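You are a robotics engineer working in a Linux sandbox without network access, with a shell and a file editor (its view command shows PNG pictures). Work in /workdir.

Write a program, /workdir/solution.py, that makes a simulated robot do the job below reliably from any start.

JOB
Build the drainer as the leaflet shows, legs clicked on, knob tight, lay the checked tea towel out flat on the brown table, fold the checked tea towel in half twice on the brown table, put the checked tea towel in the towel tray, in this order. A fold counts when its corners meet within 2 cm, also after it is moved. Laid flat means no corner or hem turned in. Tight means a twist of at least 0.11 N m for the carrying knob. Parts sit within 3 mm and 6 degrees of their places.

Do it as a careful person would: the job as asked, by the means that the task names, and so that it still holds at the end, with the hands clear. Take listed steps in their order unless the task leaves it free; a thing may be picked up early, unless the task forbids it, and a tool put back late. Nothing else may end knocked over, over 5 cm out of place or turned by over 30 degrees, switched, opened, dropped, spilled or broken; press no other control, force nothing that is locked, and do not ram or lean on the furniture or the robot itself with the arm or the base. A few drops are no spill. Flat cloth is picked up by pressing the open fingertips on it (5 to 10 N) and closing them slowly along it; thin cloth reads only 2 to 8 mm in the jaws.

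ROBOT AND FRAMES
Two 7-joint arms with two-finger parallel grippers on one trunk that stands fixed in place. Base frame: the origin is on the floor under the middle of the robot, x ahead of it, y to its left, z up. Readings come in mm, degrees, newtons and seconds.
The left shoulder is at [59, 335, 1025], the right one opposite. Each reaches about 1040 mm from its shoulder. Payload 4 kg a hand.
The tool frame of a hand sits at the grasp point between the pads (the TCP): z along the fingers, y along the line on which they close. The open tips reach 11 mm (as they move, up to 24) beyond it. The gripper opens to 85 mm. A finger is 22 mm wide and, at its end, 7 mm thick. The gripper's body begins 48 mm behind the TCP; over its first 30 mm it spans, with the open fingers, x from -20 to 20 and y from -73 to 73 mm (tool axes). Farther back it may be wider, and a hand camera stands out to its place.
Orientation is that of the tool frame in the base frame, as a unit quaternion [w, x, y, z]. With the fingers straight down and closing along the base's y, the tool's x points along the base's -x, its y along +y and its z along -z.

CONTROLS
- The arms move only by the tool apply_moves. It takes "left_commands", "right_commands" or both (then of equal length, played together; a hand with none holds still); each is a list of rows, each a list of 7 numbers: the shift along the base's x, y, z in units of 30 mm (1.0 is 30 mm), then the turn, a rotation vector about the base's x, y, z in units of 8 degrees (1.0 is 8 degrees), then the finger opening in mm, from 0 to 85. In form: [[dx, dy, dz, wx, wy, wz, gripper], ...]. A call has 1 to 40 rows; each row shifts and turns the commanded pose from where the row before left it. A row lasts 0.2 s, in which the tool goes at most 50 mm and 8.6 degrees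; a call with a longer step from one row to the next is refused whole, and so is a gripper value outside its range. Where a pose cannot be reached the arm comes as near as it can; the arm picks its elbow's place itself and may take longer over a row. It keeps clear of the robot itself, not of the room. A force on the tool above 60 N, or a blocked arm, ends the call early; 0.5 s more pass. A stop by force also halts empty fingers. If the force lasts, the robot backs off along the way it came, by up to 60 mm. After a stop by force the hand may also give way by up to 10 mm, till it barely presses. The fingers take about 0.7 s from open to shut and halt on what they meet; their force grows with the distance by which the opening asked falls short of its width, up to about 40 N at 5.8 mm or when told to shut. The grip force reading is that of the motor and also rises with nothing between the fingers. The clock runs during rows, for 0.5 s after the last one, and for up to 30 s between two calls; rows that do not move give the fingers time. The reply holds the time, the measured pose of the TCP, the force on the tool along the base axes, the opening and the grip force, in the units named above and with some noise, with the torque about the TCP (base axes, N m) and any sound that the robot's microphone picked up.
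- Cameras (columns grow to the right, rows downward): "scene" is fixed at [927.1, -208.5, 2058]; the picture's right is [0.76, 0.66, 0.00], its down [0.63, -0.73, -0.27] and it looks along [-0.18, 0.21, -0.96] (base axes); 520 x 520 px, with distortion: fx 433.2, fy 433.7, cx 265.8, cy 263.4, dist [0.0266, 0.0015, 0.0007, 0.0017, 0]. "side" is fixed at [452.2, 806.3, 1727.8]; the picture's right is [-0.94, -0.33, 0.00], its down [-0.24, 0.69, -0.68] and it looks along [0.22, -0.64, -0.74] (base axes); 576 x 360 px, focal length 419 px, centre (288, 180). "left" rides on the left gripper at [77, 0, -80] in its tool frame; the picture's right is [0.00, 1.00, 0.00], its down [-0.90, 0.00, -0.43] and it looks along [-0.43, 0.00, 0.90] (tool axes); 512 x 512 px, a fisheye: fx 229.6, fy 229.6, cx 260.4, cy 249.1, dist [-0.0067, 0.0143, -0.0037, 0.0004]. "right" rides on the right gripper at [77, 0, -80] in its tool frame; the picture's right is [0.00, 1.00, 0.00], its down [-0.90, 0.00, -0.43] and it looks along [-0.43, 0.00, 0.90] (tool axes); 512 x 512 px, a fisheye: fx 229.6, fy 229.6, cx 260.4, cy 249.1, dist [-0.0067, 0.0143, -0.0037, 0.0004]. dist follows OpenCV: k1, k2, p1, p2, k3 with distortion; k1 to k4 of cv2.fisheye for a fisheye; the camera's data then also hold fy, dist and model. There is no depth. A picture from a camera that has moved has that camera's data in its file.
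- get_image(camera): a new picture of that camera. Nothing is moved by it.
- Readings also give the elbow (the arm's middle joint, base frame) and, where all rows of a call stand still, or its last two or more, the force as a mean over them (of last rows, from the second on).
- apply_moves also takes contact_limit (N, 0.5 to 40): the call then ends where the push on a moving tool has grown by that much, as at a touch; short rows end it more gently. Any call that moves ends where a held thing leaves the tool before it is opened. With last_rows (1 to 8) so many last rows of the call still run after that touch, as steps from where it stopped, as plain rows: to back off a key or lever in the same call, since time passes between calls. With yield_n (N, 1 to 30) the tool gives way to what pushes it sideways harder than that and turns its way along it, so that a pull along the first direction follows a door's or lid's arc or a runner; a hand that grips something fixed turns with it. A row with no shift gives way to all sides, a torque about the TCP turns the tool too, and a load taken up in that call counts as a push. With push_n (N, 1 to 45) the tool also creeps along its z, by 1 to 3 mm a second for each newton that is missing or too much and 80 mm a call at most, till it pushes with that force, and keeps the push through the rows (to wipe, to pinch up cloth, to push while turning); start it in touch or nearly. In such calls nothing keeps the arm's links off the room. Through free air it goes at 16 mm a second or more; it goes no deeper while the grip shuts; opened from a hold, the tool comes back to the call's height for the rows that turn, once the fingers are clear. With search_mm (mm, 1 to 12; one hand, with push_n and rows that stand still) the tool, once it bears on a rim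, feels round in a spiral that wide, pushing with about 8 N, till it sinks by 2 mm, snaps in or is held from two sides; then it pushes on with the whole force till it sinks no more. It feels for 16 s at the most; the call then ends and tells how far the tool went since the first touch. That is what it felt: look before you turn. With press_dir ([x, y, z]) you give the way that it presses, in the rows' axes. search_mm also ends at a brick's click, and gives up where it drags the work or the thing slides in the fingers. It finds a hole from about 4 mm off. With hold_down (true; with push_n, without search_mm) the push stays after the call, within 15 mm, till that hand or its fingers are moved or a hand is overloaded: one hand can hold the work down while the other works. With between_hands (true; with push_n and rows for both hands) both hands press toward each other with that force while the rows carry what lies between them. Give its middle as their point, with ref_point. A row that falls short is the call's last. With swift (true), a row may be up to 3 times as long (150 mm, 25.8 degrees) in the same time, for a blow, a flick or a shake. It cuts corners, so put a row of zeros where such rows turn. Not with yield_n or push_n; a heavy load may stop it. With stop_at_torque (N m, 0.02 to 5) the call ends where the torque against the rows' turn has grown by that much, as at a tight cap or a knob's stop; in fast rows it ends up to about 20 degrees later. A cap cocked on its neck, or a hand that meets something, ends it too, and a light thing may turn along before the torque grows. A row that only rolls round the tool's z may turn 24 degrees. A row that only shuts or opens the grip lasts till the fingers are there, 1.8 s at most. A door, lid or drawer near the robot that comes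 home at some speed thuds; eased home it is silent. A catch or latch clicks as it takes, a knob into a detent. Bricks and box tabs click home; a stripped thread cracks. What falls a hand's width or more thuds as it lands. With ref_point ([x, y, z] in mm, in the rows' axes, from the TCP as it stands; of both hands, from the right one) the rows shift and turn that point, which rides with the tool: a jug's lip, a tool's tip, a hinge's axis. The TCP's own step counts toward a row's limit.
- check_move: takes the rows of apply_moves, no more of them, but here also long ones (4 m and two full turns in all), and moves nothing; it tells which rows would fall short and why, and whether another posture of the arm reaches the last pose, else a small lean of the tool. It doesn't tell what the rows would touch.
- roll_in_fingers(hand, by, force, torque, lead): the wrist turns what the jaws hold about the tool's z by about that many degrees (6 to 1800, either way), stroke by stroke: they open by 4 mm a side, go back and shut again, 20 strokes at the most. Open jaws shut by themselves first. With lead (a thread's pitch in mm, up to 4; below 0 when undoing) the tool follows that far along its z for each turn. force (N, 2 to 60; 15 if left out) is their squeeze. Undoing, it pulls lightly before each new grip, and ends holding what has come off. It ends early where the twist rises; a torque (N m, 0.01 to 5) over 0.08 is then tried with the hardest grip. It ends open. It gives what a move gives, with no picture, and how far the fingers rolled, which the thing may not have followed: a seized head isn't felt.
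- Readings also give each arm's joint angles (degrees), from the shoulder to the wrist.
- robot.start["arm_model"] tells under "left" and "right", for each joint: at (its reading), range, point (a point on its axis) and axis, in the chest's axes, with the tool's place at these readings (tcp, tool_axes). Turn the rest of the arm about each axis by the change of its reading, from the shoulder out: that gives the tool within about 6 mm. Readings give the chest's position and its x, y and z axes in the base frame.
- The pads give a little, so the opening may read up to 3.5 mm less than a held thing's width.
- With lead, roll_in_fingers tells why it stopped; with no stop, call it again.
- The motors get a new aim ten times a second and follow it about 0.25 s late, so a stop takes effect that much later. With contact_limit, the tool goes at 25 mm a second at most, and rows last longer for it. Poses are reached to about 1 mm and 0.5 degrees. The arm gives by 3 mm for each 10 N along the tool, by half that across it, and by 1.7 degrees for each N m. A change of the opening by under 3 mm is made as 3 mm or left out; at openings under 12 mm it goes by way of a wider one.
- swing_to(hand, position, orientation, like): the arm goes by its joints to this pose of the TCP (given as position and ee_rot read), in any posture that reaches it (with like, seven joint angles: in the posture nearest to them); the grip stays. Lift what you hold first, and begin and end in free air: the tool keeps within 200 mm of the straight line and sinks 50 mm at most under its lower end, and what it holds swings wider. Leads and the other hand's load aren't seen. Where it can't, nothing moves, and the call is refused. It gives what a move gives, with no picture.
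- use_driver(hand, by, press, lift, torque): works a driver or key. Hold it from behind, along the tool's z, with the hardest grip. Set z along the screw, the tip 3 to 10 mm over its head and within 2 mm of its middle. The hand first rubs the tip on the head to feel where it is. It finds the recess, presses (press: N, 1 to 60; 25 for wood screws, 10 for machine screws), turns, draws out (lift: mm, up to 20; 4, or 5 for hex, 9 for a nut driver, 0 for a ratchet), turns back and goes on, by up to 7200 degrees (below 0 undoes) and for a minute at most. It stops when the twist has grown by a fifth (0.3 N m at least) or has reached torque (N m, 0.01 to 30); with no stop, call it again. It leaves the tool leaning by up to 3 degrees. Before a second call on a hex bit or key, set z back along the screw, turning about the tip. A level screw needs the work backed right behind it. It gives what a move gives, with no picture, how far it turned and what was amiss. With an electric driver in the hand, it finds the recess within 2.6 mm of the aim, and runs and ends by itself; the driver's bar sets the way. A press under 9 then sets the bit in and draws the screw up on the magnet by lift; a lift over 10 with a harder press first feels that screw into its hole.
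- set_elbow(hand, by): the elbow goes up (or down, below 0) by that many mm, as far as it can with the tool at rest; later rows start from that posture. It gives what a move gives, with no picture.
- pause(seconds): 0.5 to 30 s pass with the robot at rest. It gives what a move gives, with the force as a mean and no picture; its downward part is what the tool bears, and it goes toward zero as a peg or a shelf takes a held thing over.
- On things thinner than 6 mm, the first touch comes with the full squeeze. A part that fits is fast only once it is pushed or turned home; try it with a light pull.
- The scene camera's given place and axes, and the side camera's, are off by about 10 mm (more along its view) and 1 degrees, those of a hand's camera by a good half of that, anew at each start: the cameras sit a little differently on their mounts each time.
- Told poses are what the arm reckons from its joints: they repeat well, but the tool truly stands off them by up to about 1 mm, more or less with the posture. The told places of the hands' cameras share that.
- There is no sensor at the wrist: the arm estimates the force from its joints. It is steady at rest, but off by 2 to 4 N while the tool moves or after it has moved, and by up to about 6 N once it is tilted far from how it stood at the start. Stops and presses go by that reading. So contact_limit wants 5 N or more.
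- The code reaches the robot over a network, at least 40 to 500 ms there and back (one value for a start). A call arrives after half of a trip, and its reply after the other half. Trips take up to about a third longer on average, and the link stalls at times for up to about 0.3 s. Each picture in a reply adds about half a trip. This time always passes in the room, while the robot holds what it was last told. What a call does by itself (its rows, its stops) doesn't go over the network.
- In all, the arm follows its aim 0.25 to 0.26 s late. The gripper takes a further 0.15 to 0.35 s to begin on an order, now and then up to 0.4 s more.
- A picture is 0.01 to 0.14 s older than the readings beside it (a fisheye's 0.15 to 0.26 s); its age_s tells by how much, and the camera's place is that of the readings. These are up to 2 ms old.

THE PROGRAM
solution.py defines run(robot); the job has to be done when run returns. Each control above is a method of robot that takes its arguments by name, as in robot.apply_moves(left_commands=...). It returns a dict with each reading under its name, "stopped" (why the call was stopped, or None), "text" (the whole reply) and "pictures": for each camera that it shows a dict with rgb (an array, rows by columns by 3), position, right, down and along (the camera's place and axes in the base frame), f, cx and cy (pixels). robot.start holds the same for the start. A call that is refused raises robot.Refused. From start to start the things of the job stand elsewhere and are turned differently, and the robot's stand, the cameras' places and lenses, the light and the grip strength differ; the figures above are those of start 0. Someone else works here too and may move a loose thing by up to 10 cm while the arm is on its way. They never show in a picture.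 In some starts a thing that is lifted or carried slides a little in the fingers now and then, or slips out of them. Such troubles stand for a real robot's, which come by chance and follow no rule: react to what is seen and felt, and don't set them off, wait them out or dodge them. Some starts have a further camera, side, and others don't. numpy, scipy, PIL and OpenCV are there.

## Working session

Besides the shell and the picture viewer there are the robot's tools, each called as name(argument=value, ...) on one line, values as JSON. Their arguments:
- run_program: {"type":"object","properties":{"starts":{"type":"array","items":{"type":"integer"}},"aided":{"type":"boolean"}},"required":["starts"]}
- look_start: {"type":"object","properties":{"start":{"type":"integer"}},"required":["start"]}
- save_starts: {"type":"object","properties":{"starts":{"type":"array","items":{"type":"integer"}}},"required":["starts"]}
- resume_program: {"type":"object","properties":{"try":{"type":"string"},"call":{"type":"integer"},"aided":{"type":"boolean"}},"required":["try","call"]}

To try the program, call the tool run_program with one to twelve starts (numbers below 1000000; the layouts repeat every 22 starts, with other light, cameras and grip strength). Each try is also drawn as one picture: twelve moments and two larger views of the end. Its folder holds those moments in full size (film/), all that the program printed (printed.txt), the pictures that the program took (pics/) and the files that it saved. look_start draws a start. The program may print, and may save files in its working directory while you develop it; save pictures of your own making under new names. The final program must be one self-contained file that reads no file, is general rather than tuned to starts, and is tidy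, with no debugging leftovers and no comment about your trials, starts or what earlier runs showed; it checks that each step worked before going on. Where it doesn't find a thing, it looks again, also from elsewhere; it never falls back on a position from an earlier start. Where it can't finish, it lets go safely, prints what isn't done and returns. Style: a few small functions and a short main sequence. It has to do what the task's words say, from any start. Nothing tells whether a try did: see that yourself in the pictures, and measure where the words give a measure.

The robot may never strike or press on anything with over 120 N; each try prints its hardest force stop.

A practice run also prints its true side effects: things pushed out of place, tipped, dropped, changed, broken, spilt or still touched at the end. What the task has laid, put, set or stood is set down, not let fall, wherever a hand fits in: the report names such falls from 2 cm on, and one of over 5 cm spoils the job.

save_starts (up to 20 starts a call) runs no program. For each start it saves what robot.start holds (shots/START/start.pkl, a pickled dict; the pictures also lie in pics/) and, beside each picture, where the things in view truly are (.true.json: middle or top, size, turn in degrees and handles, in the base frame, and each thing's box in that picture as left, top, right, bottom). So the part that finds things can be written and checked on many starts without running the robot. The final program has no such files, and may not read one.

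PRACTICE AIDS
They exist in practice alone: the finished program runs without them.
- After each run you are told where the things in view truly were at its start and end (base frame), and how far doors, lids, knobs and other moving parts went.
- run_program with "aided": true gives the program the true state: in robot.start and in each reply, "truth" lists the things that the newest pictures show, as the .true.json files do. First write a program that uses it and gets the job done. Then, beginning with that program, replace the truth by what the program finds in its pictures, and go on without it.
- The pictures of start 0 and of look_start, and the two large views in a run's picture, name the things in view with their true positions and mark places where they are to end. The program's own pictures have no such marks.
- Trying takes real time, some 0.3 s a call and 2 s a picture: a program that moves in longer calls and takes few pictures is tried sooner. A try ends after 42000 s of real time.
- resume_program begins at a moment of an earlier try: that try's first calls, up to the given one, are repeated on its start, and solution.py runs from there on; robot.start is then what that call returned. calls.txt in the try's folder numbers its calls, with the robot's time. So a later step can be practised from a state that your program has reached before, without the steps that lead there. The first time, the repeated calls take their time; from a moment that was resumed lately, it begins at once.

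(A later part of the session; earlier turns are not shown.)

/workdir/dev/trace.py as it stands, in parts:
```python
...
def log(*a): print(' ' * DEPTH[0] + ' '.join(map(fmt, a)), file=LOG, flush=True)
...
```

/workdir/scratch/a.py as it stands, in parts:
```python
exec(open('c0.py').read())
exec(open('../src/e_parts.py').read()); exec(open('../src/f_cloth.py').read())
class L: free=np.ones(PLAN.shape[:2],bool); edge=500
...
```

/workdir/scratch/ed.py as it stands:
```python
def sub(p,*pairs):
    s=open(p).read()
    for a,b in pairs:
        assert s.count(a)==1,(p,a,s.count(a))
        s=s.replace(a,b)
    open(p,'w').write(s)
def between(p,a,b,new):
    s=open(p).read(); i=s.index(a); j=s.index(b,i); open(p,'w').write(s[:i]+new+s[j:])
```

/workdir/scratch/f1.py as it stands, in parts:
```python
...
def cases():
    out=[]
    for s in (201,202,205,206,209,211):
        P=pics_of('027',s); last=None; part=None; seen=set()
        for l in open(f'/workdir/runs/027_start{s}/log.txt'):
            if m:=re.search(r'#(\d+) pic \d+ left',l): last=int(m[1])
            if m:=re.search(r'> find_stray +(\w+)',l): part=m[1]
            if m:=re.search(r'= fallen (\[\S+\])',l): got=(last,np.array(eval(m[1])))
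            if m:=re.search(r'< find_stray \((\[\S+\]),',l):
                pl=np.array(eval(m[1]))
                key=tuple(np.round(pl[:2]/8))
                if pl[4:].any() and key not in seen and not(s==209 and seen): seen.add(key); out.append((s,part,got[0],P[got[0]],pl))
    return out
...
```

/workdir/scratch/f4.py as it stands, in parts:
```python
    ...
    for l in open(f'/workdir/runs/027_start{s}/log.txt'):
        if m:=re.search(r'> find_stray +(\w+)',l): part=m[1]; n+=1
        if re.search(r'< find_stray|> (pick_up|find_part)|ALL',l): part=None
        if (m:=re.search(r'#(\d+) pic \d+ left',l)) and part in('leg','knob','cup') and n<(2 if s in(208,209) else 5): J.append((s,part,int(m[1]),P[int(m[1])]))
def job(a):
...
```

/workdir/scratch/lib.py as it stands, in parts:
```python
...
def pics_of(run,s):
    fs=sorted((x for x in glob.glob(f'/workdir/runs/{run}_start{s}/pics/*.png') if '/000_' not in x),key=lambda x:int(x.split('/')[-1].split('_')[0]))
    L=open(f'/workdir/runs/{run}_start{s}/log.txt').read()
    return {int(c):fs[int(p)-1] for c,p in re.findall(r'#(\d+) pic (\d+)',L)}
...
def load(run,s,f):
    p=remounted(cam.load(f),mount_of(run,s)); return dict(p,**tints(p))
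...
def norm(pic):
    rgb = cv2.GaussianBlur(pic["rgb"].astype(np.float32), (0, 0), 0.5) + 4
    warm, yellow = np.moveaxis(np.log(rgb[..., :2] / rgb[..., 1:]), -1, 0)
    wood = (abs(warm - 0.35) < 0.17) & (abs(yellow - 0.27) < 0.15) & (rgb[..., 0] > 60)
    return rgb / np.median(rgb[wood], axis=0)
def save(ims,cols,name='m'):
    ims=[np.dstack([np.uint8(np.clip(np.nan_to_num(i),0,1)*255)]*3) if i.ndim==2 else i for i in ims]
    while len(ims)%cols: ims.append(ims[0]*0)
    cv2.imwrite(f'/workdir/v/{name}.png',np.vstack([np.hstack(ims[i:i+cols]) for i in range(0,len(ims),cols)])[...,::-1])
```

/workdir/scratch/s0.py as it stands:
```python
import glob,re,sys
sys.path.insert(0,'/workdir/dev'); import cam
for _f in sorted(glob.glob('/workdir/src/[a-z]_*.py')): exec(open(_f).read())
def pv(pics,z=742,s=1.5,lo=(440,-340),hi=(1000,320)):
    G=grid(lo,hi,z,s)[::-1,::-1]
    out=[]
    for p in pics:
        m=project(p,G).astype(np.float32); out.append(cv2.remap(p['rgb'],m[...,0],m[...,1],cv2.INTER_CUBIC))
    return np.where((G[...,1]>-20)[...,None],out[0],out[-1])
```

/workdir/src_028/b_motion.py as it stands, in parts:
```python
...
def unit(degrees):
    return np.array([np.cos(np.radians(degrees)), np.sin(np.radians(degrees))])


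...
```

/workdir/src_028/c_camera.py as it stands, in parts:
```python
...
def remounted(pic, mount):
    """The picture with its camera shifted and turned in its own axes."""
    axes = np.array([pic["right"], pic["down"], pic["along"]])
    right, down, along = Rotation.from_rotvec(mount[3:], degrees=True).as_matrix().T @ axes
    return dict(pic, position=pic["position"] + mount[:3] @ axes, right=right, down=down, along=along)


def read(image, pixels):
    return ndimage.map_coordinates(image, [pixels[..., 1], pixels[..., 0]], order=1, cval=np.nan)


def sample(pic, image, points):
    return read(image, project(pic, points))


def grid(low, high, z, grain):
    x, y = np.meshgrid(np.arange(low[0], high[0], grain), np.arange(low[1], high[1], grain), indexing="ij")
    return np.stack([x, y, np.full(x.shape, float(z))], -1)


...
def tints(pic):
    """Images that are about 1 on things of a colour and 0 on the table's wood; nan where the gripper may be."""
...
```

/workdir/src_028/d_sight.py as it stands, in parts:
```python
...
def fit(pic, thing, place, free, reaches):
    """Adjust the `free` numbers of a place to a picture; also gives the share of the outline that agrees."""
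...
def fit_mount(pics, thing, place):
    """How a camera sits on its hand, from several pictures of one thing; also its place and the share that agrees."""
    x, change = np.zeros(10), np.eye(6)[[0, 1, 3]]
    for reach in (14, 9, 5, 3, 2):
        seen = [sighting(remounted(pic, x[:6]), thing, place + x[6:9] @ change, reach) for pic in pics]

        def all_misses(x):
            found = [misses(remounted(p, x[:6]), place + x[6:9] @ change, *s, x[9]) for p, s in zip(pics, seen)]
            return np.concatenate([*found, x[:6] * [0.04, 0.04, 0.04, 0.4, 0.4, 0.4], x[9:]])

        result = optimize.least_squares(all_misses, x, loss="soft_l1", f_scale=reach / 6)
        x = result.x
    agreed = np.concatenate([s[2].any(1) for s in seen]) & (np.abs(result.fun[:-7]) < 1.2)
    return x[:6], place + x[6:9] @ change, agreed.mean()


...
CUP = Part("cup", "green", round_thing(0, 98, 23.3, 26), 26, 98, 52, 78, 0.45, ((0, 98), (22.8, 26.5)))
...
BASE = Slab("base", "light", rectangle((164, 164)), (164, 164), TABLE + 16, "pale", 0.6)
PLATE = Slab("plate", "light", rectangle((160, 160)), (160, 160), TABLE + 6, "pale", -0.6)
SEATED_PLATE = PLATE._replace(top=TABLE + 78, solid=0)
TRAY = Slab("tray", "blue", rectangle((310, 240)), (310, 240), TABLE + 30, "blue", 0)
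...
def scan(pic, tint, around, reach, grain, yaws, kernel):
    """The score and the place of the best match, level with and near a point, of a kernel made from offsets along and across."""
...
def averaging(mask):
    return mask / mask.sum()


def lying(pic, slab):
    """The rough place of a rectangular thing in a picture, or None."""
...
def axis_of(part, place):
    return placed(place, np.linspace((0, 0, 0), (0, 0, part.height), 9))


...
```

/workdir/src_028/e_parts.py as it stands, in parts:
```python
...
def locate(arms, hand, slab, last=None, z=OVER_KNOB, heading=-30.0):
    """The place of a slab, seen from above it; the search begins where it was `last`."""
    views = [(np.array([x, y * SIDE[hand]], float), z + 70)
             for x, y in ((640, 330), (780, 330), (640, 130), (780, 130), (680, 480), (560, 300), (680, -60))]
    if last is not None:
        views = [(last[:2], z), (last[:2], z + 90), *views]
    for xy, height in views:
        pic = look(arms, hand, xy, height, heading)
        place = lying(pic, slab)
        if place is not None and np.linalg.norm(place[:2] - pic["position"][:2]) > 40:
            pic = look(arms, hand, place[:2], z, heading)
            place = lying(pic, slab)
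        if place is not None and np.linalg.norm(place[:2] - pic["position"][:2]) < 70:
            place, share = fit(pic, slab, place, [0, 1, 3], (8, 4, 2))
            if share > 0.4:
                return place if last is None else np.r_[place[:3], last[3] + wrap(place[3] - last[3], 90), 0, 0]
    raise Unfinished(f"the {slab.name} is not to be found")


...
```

```bash
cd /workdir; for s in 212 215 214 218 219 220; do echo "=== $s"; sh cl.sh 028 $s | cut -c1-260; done
```

```text
=== 212
!!#18 39s reach !!FORCED DROP leg [654,237,885] !!#38 62s reach l(663,439) !!#100 145reach !!#126 183reach !!FORCED DROP leg [630,249,901] !!#147 212reach l(530,417) !!#209 291reach l(552,282) !!#261 362reach !!FORCED DROP ring [630,101,866] !!#282 388reach !!
S1 (271,118,279,95) a0.183 b0.37 top797 g(157,51,199,181,337,149) |open l(786,105) r(777,-23) str424 
S2 (508,339,454,328) a0.881 b0.36 top755 g(513,599,330,322,514,404) |hem2/1 l(796,212) r(802,-226) T(7.7,5),(6.5,4)>(0.0,24),(0.0,24) l(791,208) r(797,-222) T(4.8,3),(2.0,23)>(2.0,30),(2.0,23) str419 
S3 (510,370,512,364) a1.017 b0.30 top749 g(515,629,366,371,635,513) |fold l(712,224) r(704,-259) 
S4 (506,186,516,184) a0.513 b0.29 top752 g(517,514,7,3,517,514) 
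S5 (466,182,472,184) a0.470 b0.30 top749 g(512,509,7,3,512,509) 
S6 (498,182,494,188) a0.502 b0.34 top748 g(515,512,7,5,517,514) T(3.2,8),(2.7,30)>(2.4,30),(2.7,31) !!#688 120reach !!#689 120reach !!#692 120reach !!#693 121reach !!#701 121reach !!#705 123reach 
S7 (254,188,248,192) a0.259 b0.33 top757 g(6,10,3,4,8,11) 
S8 (254,188,248,192) a0.259 b0.33 top757 g(6,10,3,4,8,11) 
S9 (248,188,244,184) a0.252 b0.36 top757 g(7,13,6,3,8,13) T(4.8,7),(4.4,30)>(4.8,6),(4.4,31) T(4.8,6),(4.4,30)>(4.8,5),(4.4,30) T(4.8,6),(4.4,30)>(4.8,6),(4.4,30) T(4.8,6),(4.4,31)>(4.8,6),(4.4,30) !!#754 136reach 
S10 (256,180,252,190) a0.259 b0.38 top761 g(8,10,3,6,12,12) put_i-FAIL 
S11 (254,198,262,182) a0.271 b0.34 top761 g(8,10,3,6,12,12) |fetch r(697,-431) 
S12 (250,150,310,132) a0.273 b0.41 top801 g(68,100,58,91,109,165) |hem-44/-1 l(813,88) r(699,-134) str358 
S13 (372,282,444,157) a0.620 b0.44 top769 g(261,247,278,92,328,338) |hem-44/1 l(833,30) r(614,-196) str319 
S14 (386,370,458,375) a0.859 b0.41 top762 g(430,574,372,352,487,355) |hem1/-1 l(518,158) r(528,-237) l(524,152) str385 
S15 (444,262,468,293) a0.695 b0.36 top765 g(445,542,286,244,484,435) |hem4/1 l(748,192) r(769,-174) T(2.4,25),(7.1,3)>(2.4,26),(2.4,30) str354 
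S16 (414,370,472,374) a0.887 b0.32 top762 g(446,590,371,313,493,403) |hem1/-1 l(520,169) r(525,-239) r(531,-231) str387 
S17 (494,276,456,258) a0.722 b0.36 top768 g(412,512,287,277,552,496) |hem90/-1 l(515,-224) !!finish_towel(arms, drainer); clear_hands(arms); print('towel !!TimeoutError: cap
=== 215
!!#18 42s reach !!#44 81s reach l(673,271) !!#71 124sreach l(560,427) !!#98 167sreach l(539,292) !!#176 284reach l(616,349) l(615,349) !!#203 323reach !!FORCED DROP knob [630,264,912] !!#224 353reach !!#249 386reach !!#289 636reach !!#314 676reach !!FORCED DRO
S1 (271,119,283,96) a0.185 b0.35 top797 g(157,51,199,181,337,149) |open l(786,110) r(777,-21) str426 
S2 (494,320,448,338) a0.841 b0.34 top794 g(493,573,315,359,566,429) |hem0/1 l(795,209) r(803,-219) str422 
S3 (498,362,484,364) a0.933 b0.32 top794 g(498,610,368,363,615,486) |hem0/-1 l(532,193) r(533,-229) l(537,183) str404 
S4 (472,262,502,272) a0.675 b0.35 top795 g(471,565,292,283,555,492) |hem0/1 l(752,200) r(758,-217) str436 
S5 (496,358,490,358) a0.937 b0.32 top793 g(493,606,366,363,614,487) |hem0/-1 l(531,186) r(537,-238) l(535,180) str422 
S6 (472,270,494,270) a0.672 b0.33 top794 g(469,557,287,290,565,494) |hem0/1 l(758,182) r(755,-233) str421 
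S7 (502,370,476,366) a0.942 b0.31 top794 g(503,617,370,372,611,476) |hem90/-1 l(559,-246) r(854,-253) str292 
S8 (409,329,364,364) a0.706 b0.32 top794 g(418,530,352,336,502,354) |hem-90/-1 l(830,162) r(526,154) str344 
S9 (404,334,385,346) a0.754 b0.38 top794 g(371,480,258,333,465,370) |hem-2/1 l(831,133) r(812,-208) str341 
S10 (432,348,464,359) a0.820 b0.38 top793 g(395,586,326,348,496,460) |hem0/-1 l(548,159) r(536,-249) str405 
S11 (473,357,426,326) a0.879 b0.48 top794 g(443,572,308,320,493,422) |hem-1/1 l(831,191) r(792,-237) str428 
S12 (500,370,430,316) a0.860 b0.42 top794 g(456,558,313,372,532,397) |hem4/-1 l(541,145) r(580,-221) str391 
S13 (461,286,462,254) a0.691 b0.48 top794 g(436,517,258,295,505,424) |hem-1/1 l(761,174) r(721,-245) str421 
S14 (462,371,435,358) a0.885 b0.36 top793 g(467,561,320,371,549,406) |hem-85/-1 l(859,226) r(558,176) l(854,218) str300 
S15 (358,356,389,347) a0.706 b0.39 top794 g(342,551,318,347,431,395) |hem88/-1 l(525,-200) r(857,-233) !!finish_towel(arms, drainer); clear_hands(arms); print('towel !!TimeoutError: cap
=== 214
!!#21 43s reach l(698,472) !!#48 81s reach !!#74 122sreach !!#100 160reach l(540,363) !!#152 230reach !!#177 261reach !!#209 486reach !!FORCED DROP cup [645,342,993] !!#230 513reach !!#313 625reach !!#325 646reach !!FORCED DROP cup [626,65,949] !!#346 674reach
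S1 (271,119,284,90) a0.184 b0.36 top797 g(157,51,199,181,337,149) |open l(785,103) r(776,-24) str401 
S2 (512,333,442,322) a0.856 b0.33 top772 g(513,554,315,339,568,407) |hem0/1 l(797,236) r(794,-195) str420 
S3 (508,368,512,366) a1.021 b0.32 top749 g(511,630,369,369,632,513) |fold l(700,237) r(704,-245) 
S4 (510,186,510,184) a0.512 b0.32 top752 g(514,514,4,3,514,514) 
S5 (468,182,468,180) a0.466 b0.31 top750 g(508,507,4,3,509,508) 
S6 (494,186,504,178) a0.495 b0.33 top746 g(514,513,4,5,515,514) !!#696 123reach !!#697 123reach !!#700 123reach !!#701 124reach !!#709 125reach !!#713 126reach 
S7 (248,188,256,180) a0.255 b0.34 top757 g(3,6,4,4,5,6) 
S8 (248,188,256,180) a0.255 b0.34 top757 g(3,6,4,4,5,6) 
S9 (250,190,254,188) a0.253 b0.31 top757 g(3,5,3,5,7,6) !!#754 135reach 
S10 (252,182,250,188) a0.253 b0.32 top761 g(4,8,4,9,8,10) !!DONE
=== 218
!!#21 51s reach !!#47 101sreach l(670,343) !!#74 154sreach l(558,499) !!#101 208reach l(536,365) !!#153 302reach !!#198 386reach !!#230 625reach !!#272 709reach !!#297 760reach !!FORCED DROP cup [630,234,993] !!#335 830reach !!#366 884reach !!#399 957reach !!F
S1 (271,118,281,96) a0.183 b0.36 top797 g(157,51,199,181,337,149) |open l(784,108) l(786,101) r(776,-20) str394 
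S2 (510,285,490,316) a0.842 b0.40 top752 g(515,597,330,324,601,490) |hem1/1 l(773,259) r(796,-186) l(768,251) str436 
S3 (506,370,514,368) a1.023 b0.30 top752 g(509,627,368,374,636,513) |fold l(714,236) r(700,-246) 
S4 (510,188,514,184) a0.516 b0.30 top751 g(517,516,10,3,517,516) 
S5 (478,184,482,184) a0.481 b0.30 top752 g(513,511,11,4,514,512) 
S6 (520,180,508,190) a0.509 b0.31 top753 g(516,514,12,4,517,515) T(3.5,10),(2.4,39)>(2.4,39),(2.4,39) !!#653 152reach !!#654 152reach !!#657 152reach !!#658 153reach !!#666 154reach !!#670 155reach 
S7 (254,188,252,190) a0.259 b0.31 top755 g(3,8,5,3,4,8) 
S8 (256,186,252,190) a0.259 b0.31 top755 g(3,8,5,3,4,8) 
S9 (252,190,250,180) a0.255 b0.33 top755 g(4,15,11,3,4,15) !!#711 166reach 
S10 (246,186,254,190) a0.253 b0.31 top762 g(4,9,4,5,5,7) !!DONE
=== 219
!!#21 42s reach l(663,495) !!#48 81s reach l(697,363) !!#75 122sreach l(532,460) !!#102 162reach !!#170 251reach !!#195 284reach !!FORCED DROP knob [615,412,912] !!#233 332reach !!#249 349reach !!#289 594reach !!#314 630reach !!FORCED DROP cup [667,214,993] !!
S1 (277,115,281,96) a0.186 b0.35 top797 g(157,51,199,181,337,149) |open l(789,104) r(775,-24) str419 
S2 (514,312,502,324) a0.882 b0.33 top748 g(512,597,327,332,605,494) |hem0/1 l(799,235) r(798,-212) str442 
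S3 (506,368,512,368) a1.015 b0.33 top751 g(506,628,371,371,632,513) |fold l(708,233) r(705,-248) 
S4 (510,184,514,184) a0.512 b0.30 top750 g(516,515,5,2,516,515) 
S5 (452,180,456,180) a0.453 b0.33 top748 g(513,511,6,3,513,511) 
S6 (512,176,486,184) a0.493 b0.34 top747 g(511,510,5,9,514,513) !!#709 125reach !!#710 125reach !!#713 126reach !!#714 126reach !!#722 127reach !!#726 128reach 
S7 (254,186,254,182) a0.256 b0.32 top755 g(5,10,5,7,7,12) 
S8 (254,188,254,182) a0.256 b0.32 top755 g(5,10,5,7,7,12) 
S9 (258,190,244,176) a0.251 b0.36 top755 g(5,11,6,8,8,15) !!#767 137reach 
S10 (248,186,252,186) a0.255 b0.33 top761 g(6,9,4,6,7,9) !!DONE
=== 220
!!#18 40s reach l(687,413) !!#45 79s reach !!FORCED DROP leg [670,236,901] !!#66 105sreach !!#130 196reach !!FORCED DROP leg [604,55,885] !!#150 223reach !!#214 317reach !!FORCED DROP leg [630,236,901] !!#235 345reach !!#251 364reach !!#288 424reach l(531,301)
S1 (269,119,284,89) a0.179 b0.38 top797 g(157,51,199,181,337,149) |open l(784,105) r(777,-24) str417 
S2 (506,302,460,316) a0.862 b0.39 top767 g(512,602,333,274,533,457) |hem1/1 l(802,211) r(796,-221) str420 
S3 (512,368,514,366) a1.021 b0.32 top752 g(515,634,369,370,632,514) |fold l(698,221) r(704,-265) 
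S4 (508,184,516,184) a0.510 b0.30 top754 g(515,516,13,4,514,515) 
S5 (478,180,472,182) a0.470 b0.31 top754 g(512,512,13,4,511,511) 
S6 (514,176,498,178) a0.497 b0.33 top754 g(514,514,13,7,513,513) !!#746 135reach !!#747 135reach !!#750 136reach !!#751 136reach !!#759 137reach !!#763 138reach 
S7 (252,186,248,188) a0.254 b0.31 top756 g(3,8,7,6,8,10) 
S8 (252,186,248,188) a0.254 b0.31 top756 g(3,8,7,6,8,10) 
S9 (248,188,246,182) a0.245 b0.30 top756 g(2,13,12,7,8,17) T(4.5,11),(4.0,45)>(4.5,11),(4.0,45) T(4.5,11),(4.0,45)>(4.5,11),(4.0,46) T(4.5,10),(4.0,45)>(4.5,11),(4.0,45) T(4.8,11),(4.0,45)>(4.8,11),(4.0,46) !!#812 152reach 
S10 (250,186,252,178) a0.249 b0.33 top761 g(2,8,5,7,7,8) !!DONE
```

```bash
cd /workdir && cat scratch/sv.py; cat scratch/pp.py; tail -40 runs/028_start222/log.txt | cut -c1-170
```

```text
exec(open('/workdir/scratch/s0.py').read())
import sys
def surveys(run,s):
    fs=sorted((x for x in glob.glob(f'/workdir/runs/{run}_start{s}/pics/*.png') if '/000_' not in x),key=lambda x:int(x.split('/')[-1].split('_')[0]))
    L=open(f'/workdir/runs/{run}_start{s}/log.txt').read()
    cams=dict((int(a),b) for a,b in re.findall(r'pic (\d+) (left|right|scene)',L))
    out={}
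    for n,p in re.findall(r'SURVEY (\d+) pic (\d+)',L):
        p=int(p); idx=[p-1,p] if cams[p]=='right' and cams.get(p-1)=='left' and cams.get(p-2)!='zz' else [p]
        ps=[cam.load(fs[i-1]) for i in idx]
        if len(ps)==2 and np.linalg.norm(ps[0]['position']-ps[1]['position'])>330: ps=ps[1:]
        out[int(n)]=ps
    return out
def sheet(items,cols=4,s=1.6,lo=(450,-330),hi=(960,310),name='m'):
    ims=[]
    for tag,ps in items:
        im=pv(ps,s=s,lo=lo,hi=hi).copy(); cv2.putText(im,tag,(4,14),0,.5,(255,255,0),1); ims.append(im)
    while len(ims)%cols: ims.append(ims[0]*0)
    cv2.imwrite(f'/workdir/v/{name}.png',np.vstack([np.hstack(ims[i:i+cols]) for i in range(0,len(ims),cols)])[...,::-1])
if __name__=='__main__':
    items=[]
    for a in sys.argv[2:]:
        s,*ns=a.split(':'); S=surveys(sys.argv[1],s)
        items+=[(f'{s}:{n}',S[n]) for n in (map(int,ns[0].split(',')) if ns else S)]
    sheet(items)
exec(open('/workdir/scratch/s0.py').read())
def pics_of(run,s):
    fs=sorted((x for x in glob.glob(f'/workdir/runs/{run}_start{s}/pics/*.png') if '/000_' not in x),key=lambda x:int(x.split('/')[-1].split('_')[0]))
    L=open(f'/workdir/runs/{run}_start{s}/log.txt').read()
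    return {int(c):fs[int(p)-1] for c,p in re.findall(r'#(\d+) pic (\d+)',L)}
def after(run,s,call,k=0):
    P=pics_of(run,s); c=[c for c in sorted(P) if c>call][k]; return c,P[c]
if __name__=='__main__':
    ims=[]
    for a in sys.argv[2:]:
        s,call,*k=map(int,a.split(':')); c,f=after(sys.argv[1],s,call,*k); im=cv2.imread(f)[20:340,76:436].copy(); cv2.putText(im,f'{s}#{c}',(4,14),0,.5,(0,255,255),1); ims.append(im)
    while len(ims)%4: ims.append(ims[0]*0)
    cv2.imwrite('/workdir/v/m.png',np.vstack([np.hstack(ims[i:i+4]) for i in range(0,len(ims),4)]))
ALL built drainer leg [681.0,322.0,789.0] 0 8.00
ALL built drainer leg [554.0,466.0,789.0] 0 -59.00
ALL built drainer leg [546.0,330.0,789.0] 0 -59.00
ALL built carrying knob [617.0,394.0,865.0] 0 -86.00
ALL built checked tea towel [820.0,-42.0,759.0]  
ALL built brown table [810.0,-10.0,740.0]  -90.00
ALL built towel tray [695.0,-420.0,744.0]  -90.00
ALL built towel tray [695.0,-420.0,755.0] 0 -90.00
> lay_of_the_land  [616.3,393.1,818.0,-3.3,0.0,0.0] 
 #730 1318s l [515.5,399.8,1019.9] w 85.2/0 F [1.5,-1.2,0.8] q[-10,15,0,94,-1,60,11] e356   (left joints allow a turn about the tool's z of: [230.0, -200.0])
 > calibrate  right tray 
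  > locate  right tray {heading:135.00}
   #731 1322s r [694.8,-384.2,1009.6] w 85.2/0 F [-1.8,-0.6,1.8] q[-8,51,-12,34,9,95,136] e-382   (right joints allow a turn about the tool's z of: [330.0, -40.0])
   #733 pic 174 right
   = lying [690.1,-421.2,770.0,0.0,0.0,0.0]
   #734 1326s r [742.4,-476.3,939.3] w 85.2/0 F [-0.5,0.5,0.5] q[-15,58,-11,31,10,85,143] e-428   (right joints allow a turn about the tool's z of: [330.0, -30.0])
   #736 pic 175 right
   = lying None
   #737 1329s r [826.1,-383.6,1008.3] w 85.2/0 F [-0.6,-1.1,0.5] q[-7,54,-12,32,11,72,135] e-378   (right joints allow a turn about the tool's z of: [330.0, -40.0])
   #739 pic 176 right
   = lying None
   #740 1333s r [693.6,-184.4,1009.0] w 85.2/0 F [-0.4,-1.0,1.0] q[9,51,-12,34,9,92,118] e-282   (right joints allow a turn about the tool's z of: [310.0, -60.0])
   #742 pic 177 right
   = lying None
   #743 1336s r [825.0,-186.7,1008.0] w 85.2/0 F [-0.4,-0.5,0.4] q[7,54,-12,32,11,69,121] e-292   (right joints allow a turn about the tool's z of: [310.0, -60.0])
   #745 pic 178 right
   = lying None
   #746 1340s r [730.3,-532.1,1008.3] w 85.2/0 F [0.7,-0.5,0.5] q[-20,52,-11,31,9,85,148] e-450   (right joints allow a turn about the tool's z of: [340.0, -30.0])
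   #748 pic 179 right
   = lying [699.6,-415.7,770.0,0.0,0.0,0.0]
   #749 1343s r [751.7,-469.8,939.5] w 85.2/0 F [-0.8,-0.3,0.8] q[-14,59,-11,30,10,84,143] e-422   (right joints allow a turn about the tool's z of: [330.0, -30.0])
   #751 pic 180 right
   = lying None
   #752 1348s r [614.2,-354.3,1008.8] w 85.2/0 F [-0.5,-0.6,0.8] q[-9,36,-12,63,7,81,132] e-375   (right joints allow a turn about the tool's z of: [340.0, -50.0])
   #754 pic 181 right
   = lying None
   #755 1352s r [728.4,2.7,1007.2] w 85.2/0 F [-1.0,0.1,0.4] q[23,54,-12,30,11,77,105] e-200   (right joints allow a turn about the tool's z of: [290.0, -70.0])
   #757 pic 182 right
   = lying None
UNFINISHED the tray is not to be found
```

```bash
cd /workdir && cat > scratch/h1.py <<'E'
exec(open('/workdir/scratch/lib.py').read())
P=pics_of('028',222); ims=[]
for c in (733,736,748):
    p=cam.load(P[c]); p=dict(p,**tints(p)); ims+= [p['rgb'][:330,40:470]]
for c in (733,736,748):
    p=cam.load(P[c]); p=dict(p,**tints(p)); ims+= [p['blue'][:330,40:470]]
save(ims,3)
E
python3 scratch/h1.py
```

```text
(no output)
```

View /workdir/v/m.png

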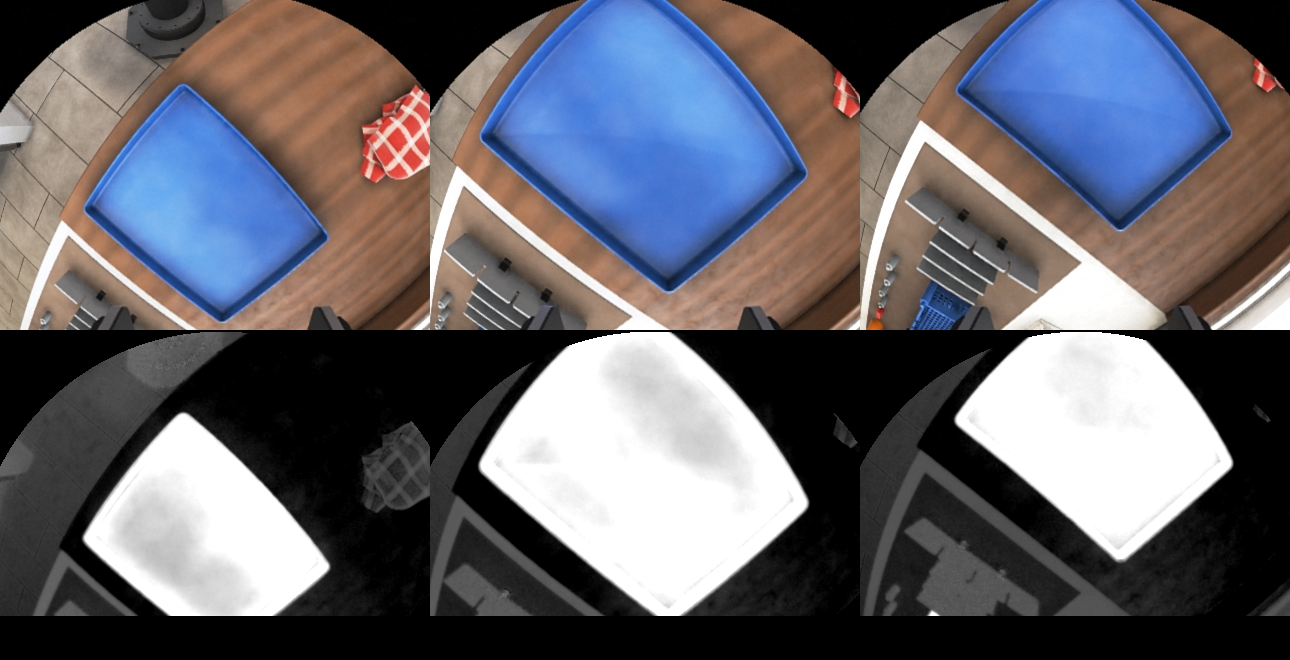

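```bash
cd /workdir && cat > scratch/h2.py <<'E'
exec(open('/workdir/scratch/lib.py').read())
import os
def score_of(pic, slab):
    def kernel(x, y):
        beyond = np.maximum(abs(x) - slab.size[0] / 2, abs(y) - slab.size[1] / 2)
        holes = np.hypot(abs(x) - 34, abs(y) - 34) < 20
        return averaging(abs(beyond + 9) < 5) - averaging(abs(beyond - 9) < 5) + slab.solid * averaging(holes)
    yaws = np.arange(-45, 45, 2) if slab.size[0] == slab.size[1] else np.arange(-90, 90, 3)
    score, place = scan(pic, slab.mask, np.r_[pic["position"][:2], slab.top], 260, max(slab.size) / 70, yaws, kernel)
    return score - abs(slab.solid) / 2, place
if __name__=='__main__':
  for d in sorted(glob.glob('/workdir/runs/02[578]_start*')):
    run,s=d.split('/')[-1].split('_start'); P=pics_of(run,s); slab=None; out={}
    for l in open(d+'/log.txt'):
        if m:=re.search(r'#(\d+) pic',l): last=int(m[1])
        if m:=re.search(r'> locate +(\w+) (\w+) ?(\S*)',l): slab={'tray':TRAY,'base':BASE,'plate':SEATED_PLATE if ',818.0,' in m[3] else PLATE}[m[2]]; key=m[2]+str(int(slab.top))+('first' if not m[3].startswith('[') else '')
        if '= lying' in l and len(out.setdefault(key,[]))<(3 if 'tray' in key else 2):
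            p=cam.load(P[last]); p=dict(p,**tints(p)); sc,pl=score_of(p,slab); out[key].append('%.2f%s'%(sc,'' if np.linalg.norm(pl[:2]-p['position'][:2])<70 else 'f'))
    print(run,s,' '.join(k+':'+','.join(v) for k,v in out.items()),flush=True)
E
timeout 570 python3 scratch/h2.py
```

```text
025 200 base756first:0.99f,0.96 base756:0.98,0.95 plate746first:0.82f,0.97 plate818:0.90,0.90
025 201 base756first:0.92 base756:0.88,0.85 plate746first:0.85f,0.96 plate818:0.70,0.76 tray770first:0.73f,0.82 tray770:0.95,0.94
025 202 base756first:0.95,0.94 base756:0.95,0.92 plate746first:0.78f,0.90 plate818:0.66,0.66 tray770first:0.70f,0.76 tray770:0.89,0.89
025 203 base756first:0.99,0.99 base756:0.98,0.94 plate746first:0.83f,0.98 plate818:0.91,0.91 tray770first:0.75f,0.82 tray770:0.94,0.94
025 204 base756first:0.95f,0.96 base756:0.97,0.94 plate746first:0.80f,0.95 plate818:0.89,0.89 tray770first:0.78f,0.84 tray770:0.94,0.93
025 205 base756first:0.96,0.91 base756:0.90,0.89 plate746first:0.98f,0.94 plate818:0.70,0.73 tray770first:0.74f,0.81 tray770:0.93,0.92
025 206 base756first:0.97 base756:0.97,0.93 plate746first:0.86f,0.96 plate818:0.78,0.76 tray770first:0.75f,0.81 tray770:0.94,0.93
025 207 base756first:0.97 base756:0.93,0.90 plate746first:0.98f,0.97 plate818:0.78,0.77 tray770first:0.75f,0.82 tray770:0.95,0.95
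025 208 base756first:0.96,0.89 base756:0.89,0.84 plate746first:0.79f,0.77 plate818:0.74,0.73 tray770first:0.74f,0.82 tray770:0.93,0.93
025 209 base756first:0.99,0.97 base756:0.96,0.92
025 210 base756first:0.95 base756:0.87,0.85
025 211 base756first:0.95,0.85 base756:0.80,0.77 plate746first:0.76f,0.83 plate818:0.86,0.86
027 200 base756first:1.00f,0.97 base756:0.97,0.94 plate746first:0.82f,0.97 plate746:0.97 plate818:0.94,0.93
027 201 base756first:0.92 base756:0.87,0.82 plate746first:0.85f,0.96 plate746:0.96,0.95 plate818:0.76,0.76
027 202 base756first:0.94,0.94 base756:0.93,0.92
027 203 base756first:0.99,0.99 tray770first:0.74f,0.83
027 204 base756first:0.90f,0.95 tray770first:0.75f,0.84
027 205 base756first:0.96,0.91 base756:0.87,0.85 plate746first:0.97f,0.95 plate746:0.95,0.98f plate818:0.71,0.71
027 206 base756first:0.97 base756:0.90,0.94 plate746first:0.85f,0.97 plate746:0.97,0.96 plate818:0.70,0.70
027 207 base756first:0.97 tray770first:0.75f,0.83
027 208 base756first:0.96,0.89 base756:0.88,0.83
027 209 base756first:0.99,0.97 base756:0.95,0.92 plate746first:0.80f,0.98 plate746:0.98 plate818:0.80,0.81
027 210 base756first:0.95 base756:0.85,0.83 plate746first:0.82f,0.89 plate746:0.88 plate818:0.88,0.87 tray770first:0.74f,0.82
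027 211 base756first:0.94,0.84 base756:0.78,0.75 plate746first:0.75f,0.81 plate746:0.81 plate818:0.86,0.85 tray770first:0.72f,0.80 tray770:0.92
028 212 base756first:0.98 base756:0.94,0.94 plate746first:0.80f,0.96 plate746:0.96 plate818:0.81,0.79 tray770first:0.74f,0.84 tray770:0.93,0.93
028 213 base756first:0.98,0.93 base756:0.92,0.92 plate746first:0.81f,0.97 plate746:0.97,0.97 plate818:0.90,0.89
028 214 base756first:0.95f,0.93 base756:0.89,0.90 plate746first:0.60f,0.95 plate746:0.95 plate818:0.85,0.83 tray770first:0.72f,0.80 tray770:0.91,0.91
028 215 base756first:0.97 base756:0.88,0.85 plate746first:0.71f,0.95 plate746:0.94,0.93 plate818:0.84,0.85 tray770first:0.75f,0.83
028 216 base756first:0.93 base756:0.90,0.89
028 217 base756first:1.00f,0.98 base756:0.97,0.94 plate746first:0.76f,0.99 plate746:0.99,0.99 plate818:0.85,0.84
028 218 base756first:0.97f,0.97 base756:0.97,0.93 plate746first:0.69f,0.97 plate746:0.97 plate818:0.89,0.89 tray770first:0.72f,0.78 tray770:0.91,0.90
028 219 base756first:0.90f,0.78 base756:0.79,0.77 plate746first:0.81f,0.88 plate746:0.86 plate818:0.76,0.74 tray770first:0.73f,0.82 tray770:0.91,0.91
028 220 base756first:0.98 base756:0.93,0.89 plate746first:0.82f,0.97 plate746:0.98 plate818:0.83,0.83 tray770first:0.74f,0.82 tray770:0.93,0.93
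028 221 base756first:0.99,0.97 base756:0.97,0.94 plate746first:0.83f,0.97 plate746:0.97,0.97 plate818:0.96,0.95
028 222 base756first:0.99,0.94 base756:0.92,0.89 plate746first:0.85f,0.96 plate746:0.96 plate818:0.92,0.91 tray770first:0.58f,0.56,0.54f
028 223 base756first:0.97,0.88 base756:0.85,0.82 plate746first:0.82f,0.89 plate746:0.90 plate818:0.87,0.86
```

```bash
cd /workdir && cat > scratch/h3.py <<'E'
exec(open('/workdir/scratch/lib.py').read())
import json
ims=[]
for s in (222,220):
    P=pics_of('028',s); L=open(f'/workdir/runs/028_start{s}/log.txt').read(); c0=int(re.search(r'calibrate +right.*?#(\d+) pic',L,re.S)[1])
    for c in [c for c in sorted(P) if c>=c0][:2]:
        p=cam.load(P[c]); p=dict(p,**tints(p)); G=grid((480,-620),(910,-220),770,1.2)[::-1,::-1]
        im=np.uint8(np.clip(np.nan_to_num(sample(p,p['blue'],G)),0,1)*255); im=np.dstack([im]*3)
        b=np.maximum(abs(G[...,0]-695)-155,abs(G[...,1]+420)-120); im[abs(b)<.8]=(255,0,0); ims.append(im)
        print(s,c,p['f'],p['fy'],p['cx'],p['cy'],p['dist'],np.round(p['position']))
    T=json.load(open(f'/workdir/runs/028_start{s}/truth%03d.json'%int(re.search(r'#%d pic (\d+)'%c0,L)[1]))); print([t for t in T if 'tray' in t['name']])
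save(ims,4)
E
python3 scratch/h3.py
```

```text
222 733 229.6 229.6 260.4 249.1 [-0.0067  0.0143 -0.0037  0.0004] [ 640. -330. 1089.]
222 736 229.6 229.6 260.4 249.1 [-0.0067  0.0143 -0.0037  0.0004] [ 681. -420. 1013.]
[{'name': 'towel tray', 'top': [695.0, -420.0, 744.0], 'size': [234.0, 304.0], 'yaw': -90.0}, {'name': 'towel tray', 'centre': [695.0, -420.0, 755.0], 'size': [240.0, 310.0, 30.0], 'yaw': -90.0, 'tilt': 0, 'foot_top_z': [740.0, 770.0]}]
220 618 229.6 229.6 260.4 249.1 [-0.0067  0.0143 -0.0037  0.0004] [ 639. -330. 1089.]
220 621 229.6 229.6 260.4 249.1 [-0.0067  0.0143 -0.0037  0.0004] [ 684. -416. 1013.]
[{'name': 'towel tray', 'top': [695.0, -420.0, 744.0], 'size': [234.0, 304.0], 'yaw': -90.0}, {'name': 'towel tray', 'centre': [695.0, -420.0, 755.0], 'size': [240.0, 310.0, 30.0], 'yaw': -90.0, 'tilt': 0, 'foot_top_z': [740.0, 770.0]}]
```

View /workdir/v/m.png

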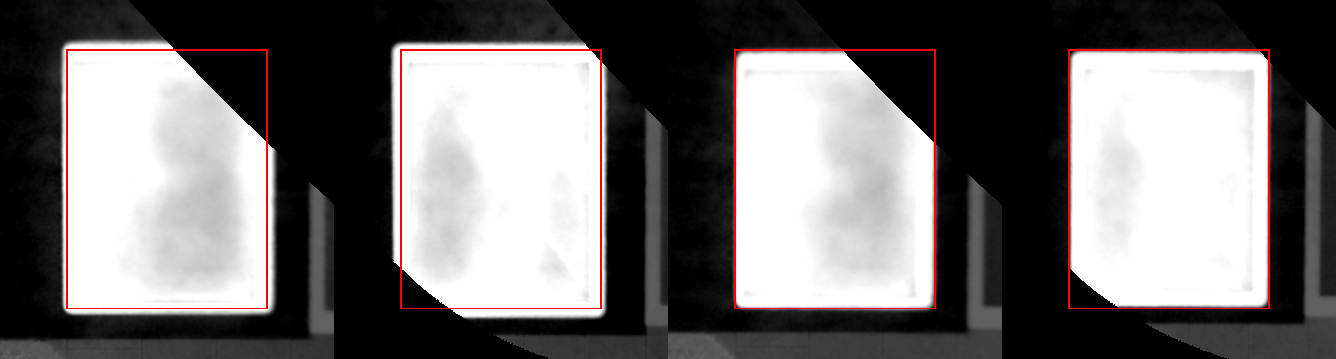

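```bash
cd /workdir && grep -h "= fit_mount" runs/02[058]_start*/log.txt | sed 's/.*fit_mount (\[//; s/\],\[.*\],/ share /; s/)//' | python3 -c "
import sys,numpy as np
R=np.array([[float(x) for x in l.replace(' share ',',').split(',')] for l in sys.stdin]); print(len(R)); print('std',R.std(0).round(2)); print('min',R.min(0)); print('max',R.max(0))"
```

```text
Traceback (most recent call last):
  File "<string>", line 3, in <module>
    R=np.array([[float(x) for x in l.replace(' share ',',').split(',')] for l in sys.stdin]); print(len(R)); print('std',R.std(0).round(2)); print('min',R.min(0)); print('max',R.max(0))
                 ~~~~~^^^
ValueError: could not convert string to float: '0.0]'
```

```bash
cd /workdir && cat > scratch/h4.py <<'E'
import re,glob,numpy as np
R=[]
for f in glob.glob('/workdir/runs/02[058]_start*/log.txt'):
    for m in re.finditer(r'= fit_mount \((\[[^]]*\]),\[[^]]*\],([\d.]+)',open(f).read()): R.append(eval(m[1])+[float(m[2])])
R=np.array(R); print(len(R)); print('std',R.std(0).round(2)); print('min',R.min(0)); print('max',R.max(0)); print(np.sort(R[:,2])); print(np.sort(R[:,6]))
E
python3 scratch/h4.py
```

```text
38
std [3.44 3.34 5.83 0.41 0.34 0.5  0.13]
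min [ -7.1   -6.4  -18.    -0.9   -0.7   -1.3    0.66]
max [ 5.5   7.2  10.3   0.5   0.8   1.1   0.99]
[-18.  -13.9 -12.6  -9.5  -9.2  -8.8  -8.   -6.5  -6.1  -5.9  -5.6  -4.6
  -4.4  -4.3  -4.3  -3.6  -3.4  -3.3  -3.3  -3.2  -3.   -2.4  -2.2  -2.
  -0.9  -0.2  -0.    0.8   1.1   1.8   2.4   3.3   3.5   4.2   4.5   5.5
   8.2  10.3]
[0.66 0.67 0.67 0.68 0.68 0.68 0.68 0.68 0.69 0.69 0.69 0.69 0.7  0.7
 0.92 0.92 0.93 0.93 0.93 0.93 0.93 0.93 0.96 0.96 0.96 0.96 0.97 0.97
 0.97 0.97 0.97 0.97 0.98 0.98 0.98 0.99 0.99 0.99]
```

```bash
cd /workdir && python3 - <<'E'
exec(open('scratch/ed.py').read())
sub('src/d_sight.py',
('''        holes = np.hypot(abs(x) - 34, abs(y) - 34) < 20
        return averaging(abs(beyond + 9) < 5) - averaging(abs(beyond - 9) < 5) + slab.solid * averaging(holes)
''','''        holes, band = np.hypot(abs(x) - 34, abs(y) - 34) < 20, beyond / max(slab.size) * 164
        return averaging(abs(band + 9) < 5) - averaging(abs(band - 9) < 5) + slab.solid * averaging(holes)
'''),
('for reach in (14, 9, 5, 3, 2):','for reach in (20, 14, 9, 5, 3, 2):'))
E
cat > scratch/h5.py <<'E'
exec(open('/workdir/scratch/lib.py').read())
rng=np.random.default_rng(0)
for run,s in (('028',220),('028',218),('025',202),('028',219)):
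    P=pics_of(run,s); L=open(f'/workdir/runs/{run}_start{s}/log.txt').read()
    for hand,slab in (('left',BASE),('right',TRAY)):
        m=re.search(r'> calibrate +%s(.*?)= fit_mount \((\[[^]]*\]),(\[[^]]*\])'%hand,L,re.S); cs=[int(c) for c in re.findall(r'#(\d+) pic',m[1])]; mount=np.array(eval(m[2]))
        raw=[cam.load(P[c]) for c in cs[-5:]]; raw=[dict(remounted(p,mount),**tints(p)) for p in raw]; out=[]
        for dz in (-26,-20,-14,0,14,20,26):
            e=np.r_[rng.choice([-6,6],2),dz,rng.choice([-.8,.8],3)]; ps=[remounted(p,e) for p in raw]
            pl=lying(ps[0],slab)
            if pl is None: out.append('none'); continue
            pl,sh=fit(ps[0],slab,pl,[0,1,3],(8,4,2)); mo,pl2,sh2=fit_mount(ps[1:],slab,pl); out.append('%.2f/%.2f/%.1f'%(sh,sh2,abs(mo+e)[:3].max()))
        print(s,hand,*out,flush=True)
E
timeout 570 python3 scratch/h5.py
```

```text
220 left 0.71/0.97/0.5 0.99/0.97/0.4 0.97/0.97/0.3 1.00/0.97/0.1 1.00/0.97/0.1 1.00/0.97/0.4 1.00/0.97/0.3
220 right 0.03/0.70/0.5 0.03/0.70/0.3 0.04/0.70/0.3 0.86/0.70/0.1 0.30/0.70/0.3 0.41/0.70/0.3 0.01/0.70/0.5
218 left 0.76/0.93/0.5 0.76/0.93/0.4 0.76/0.93/0.1 1.00/0.93/0.2 1.00/0.93/0.3 0.00/0.93/0.3 0.00/0.93/0.5
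218 right 0.23/0.69/0.5 0.04/0.69/0.5 0.00/0.69/0.3 0.86/0.69/0.2 0.84/0.69/0.3 0.33/0.69/0.4 none
202 left none 0.75/0.93/0.3 1.00/0.93/0.4 1.00/0.93/0.2 1.00/0.93/0.1 0.03/0.93/0.4 0.04/0.93/0.5
202 right 0.17/0.66/0.5 0.11/0.66/0.3 0.79/0.66/0.4 0.84/0.66/0.1 0.00/0.66/0.1 0.17/0.66/0.2 none
219 left none 0.66/0.99/0.3 0.88/0.99/0.1 1.00/0.99/0.2 1.00/0.99/0.3 0.01/0.99/0.2 none
219 right 0.19/0.67/0.3 0.04/0.67/0.3 0.89/0.67/0.2 0.84/0.67/0.1 0.04/0.67/0.3 0.31/0.67/0.5 0.14/0.67/0.6
```

```bash
cd /workdir && python3 - <<'E'
exec(open('scratch/ed.py').read())
sub('src/e_parts.py',
('''            place, share = fit(pic, slab, place, [0, 1, 3], (8, 4, 2))
''','''            if not arms.mount[hand].any():
                return place
            place, share = fit(pic, slab, place, [0, 1, 3], (12, 8, 4, 2))
'''),
('''"""The place of a slab, seen from above it; the search begins where it was `last`."""''','''"""The place of a slab, seen from above it, rough until the camera is calibrated; the search begins where it was `last`."""'''))
E
python3 scratch/sv.py 028 212:2,3,12,13,14,15,16,17
```

```text
(no output)
```

View /workdir/v/m.png

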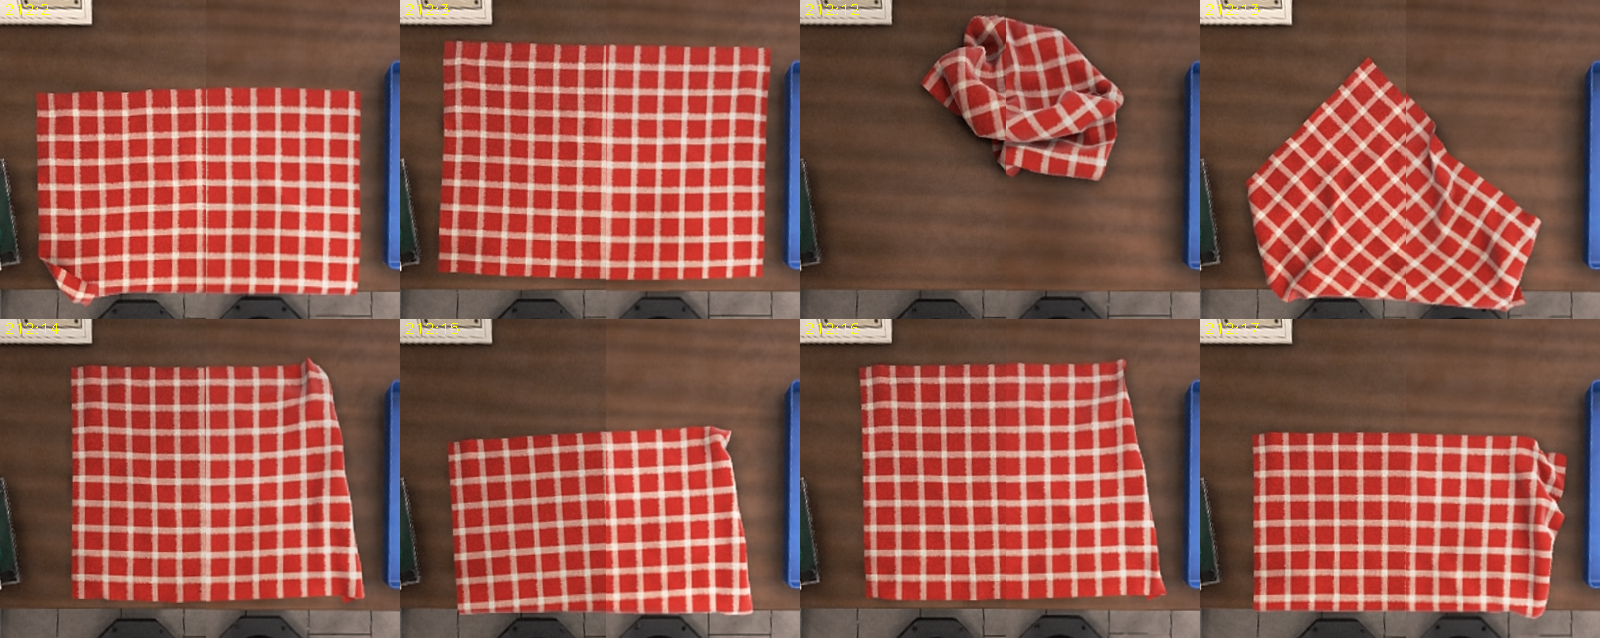

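```bash
cd /workdir && cat > scratch/f2.py <<'E'
exec(open('/workdir/scratch/lib.py').read())
def stray_cases(runs=('027','028')):
    out=[]
    for d in sorted(glob.glob('/workdir/runs/02[78]_start*')):
        run,s=d.split('/')[-1].split('_start'); P=pics_of(run,s); last=None; seen=set(); pics=[]; T=[]
        for l in open(d+'/log.txt'):
            if m:=re.search(r'#(\d+) pic \d+ left',l): pics.append(int(m[1]))
            if m:=re.search(r'> find_stray +(\w+)',l): part=m[1]
            if m:=re.search(r'< find_stray \((\[\S+\]),',l):
                pl=np.array(eval(m[1])); key=(part,*np.round(pl[:2]/12))
                if key not in seen and len(seen)<8: seen.add(key); out.append((run,s,part,pics[-2],P[pics[-2]],pl,P[pics[-3]]))
    return out
if __name__=='__main__':
    ims=[]
    for run,s,part,c,f,pl,f0 in stray_cases():
        if part!='cup': continue
        p=load(run,s,f); m=axis_of(CUP,pl).mean(0); t=unit(pl[3])
        g=grid((-75,-45),(75,45),0,.5); pts=m+np.dstack([g[...,:1]*t+g[...,1:2]*unit(pl[3]+90),0*g[...,0]])
        im=np.uint8(np.clip(np.nan_to_num(np.dstack([sample(p,p['rgb'][...,k].astype(float),pts) for k in range(3)])).transpose(1,0,2)*1.3,0,255)).copy()
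        cv2.putText(im,f'{s} {c} {np.int32(m).tolist()}',(3,13),0,.45,(255,255,0),1); ims.append(im)
    save(ims,5)
E
python3 scratch/f2.py
```

```text
(no output)
```

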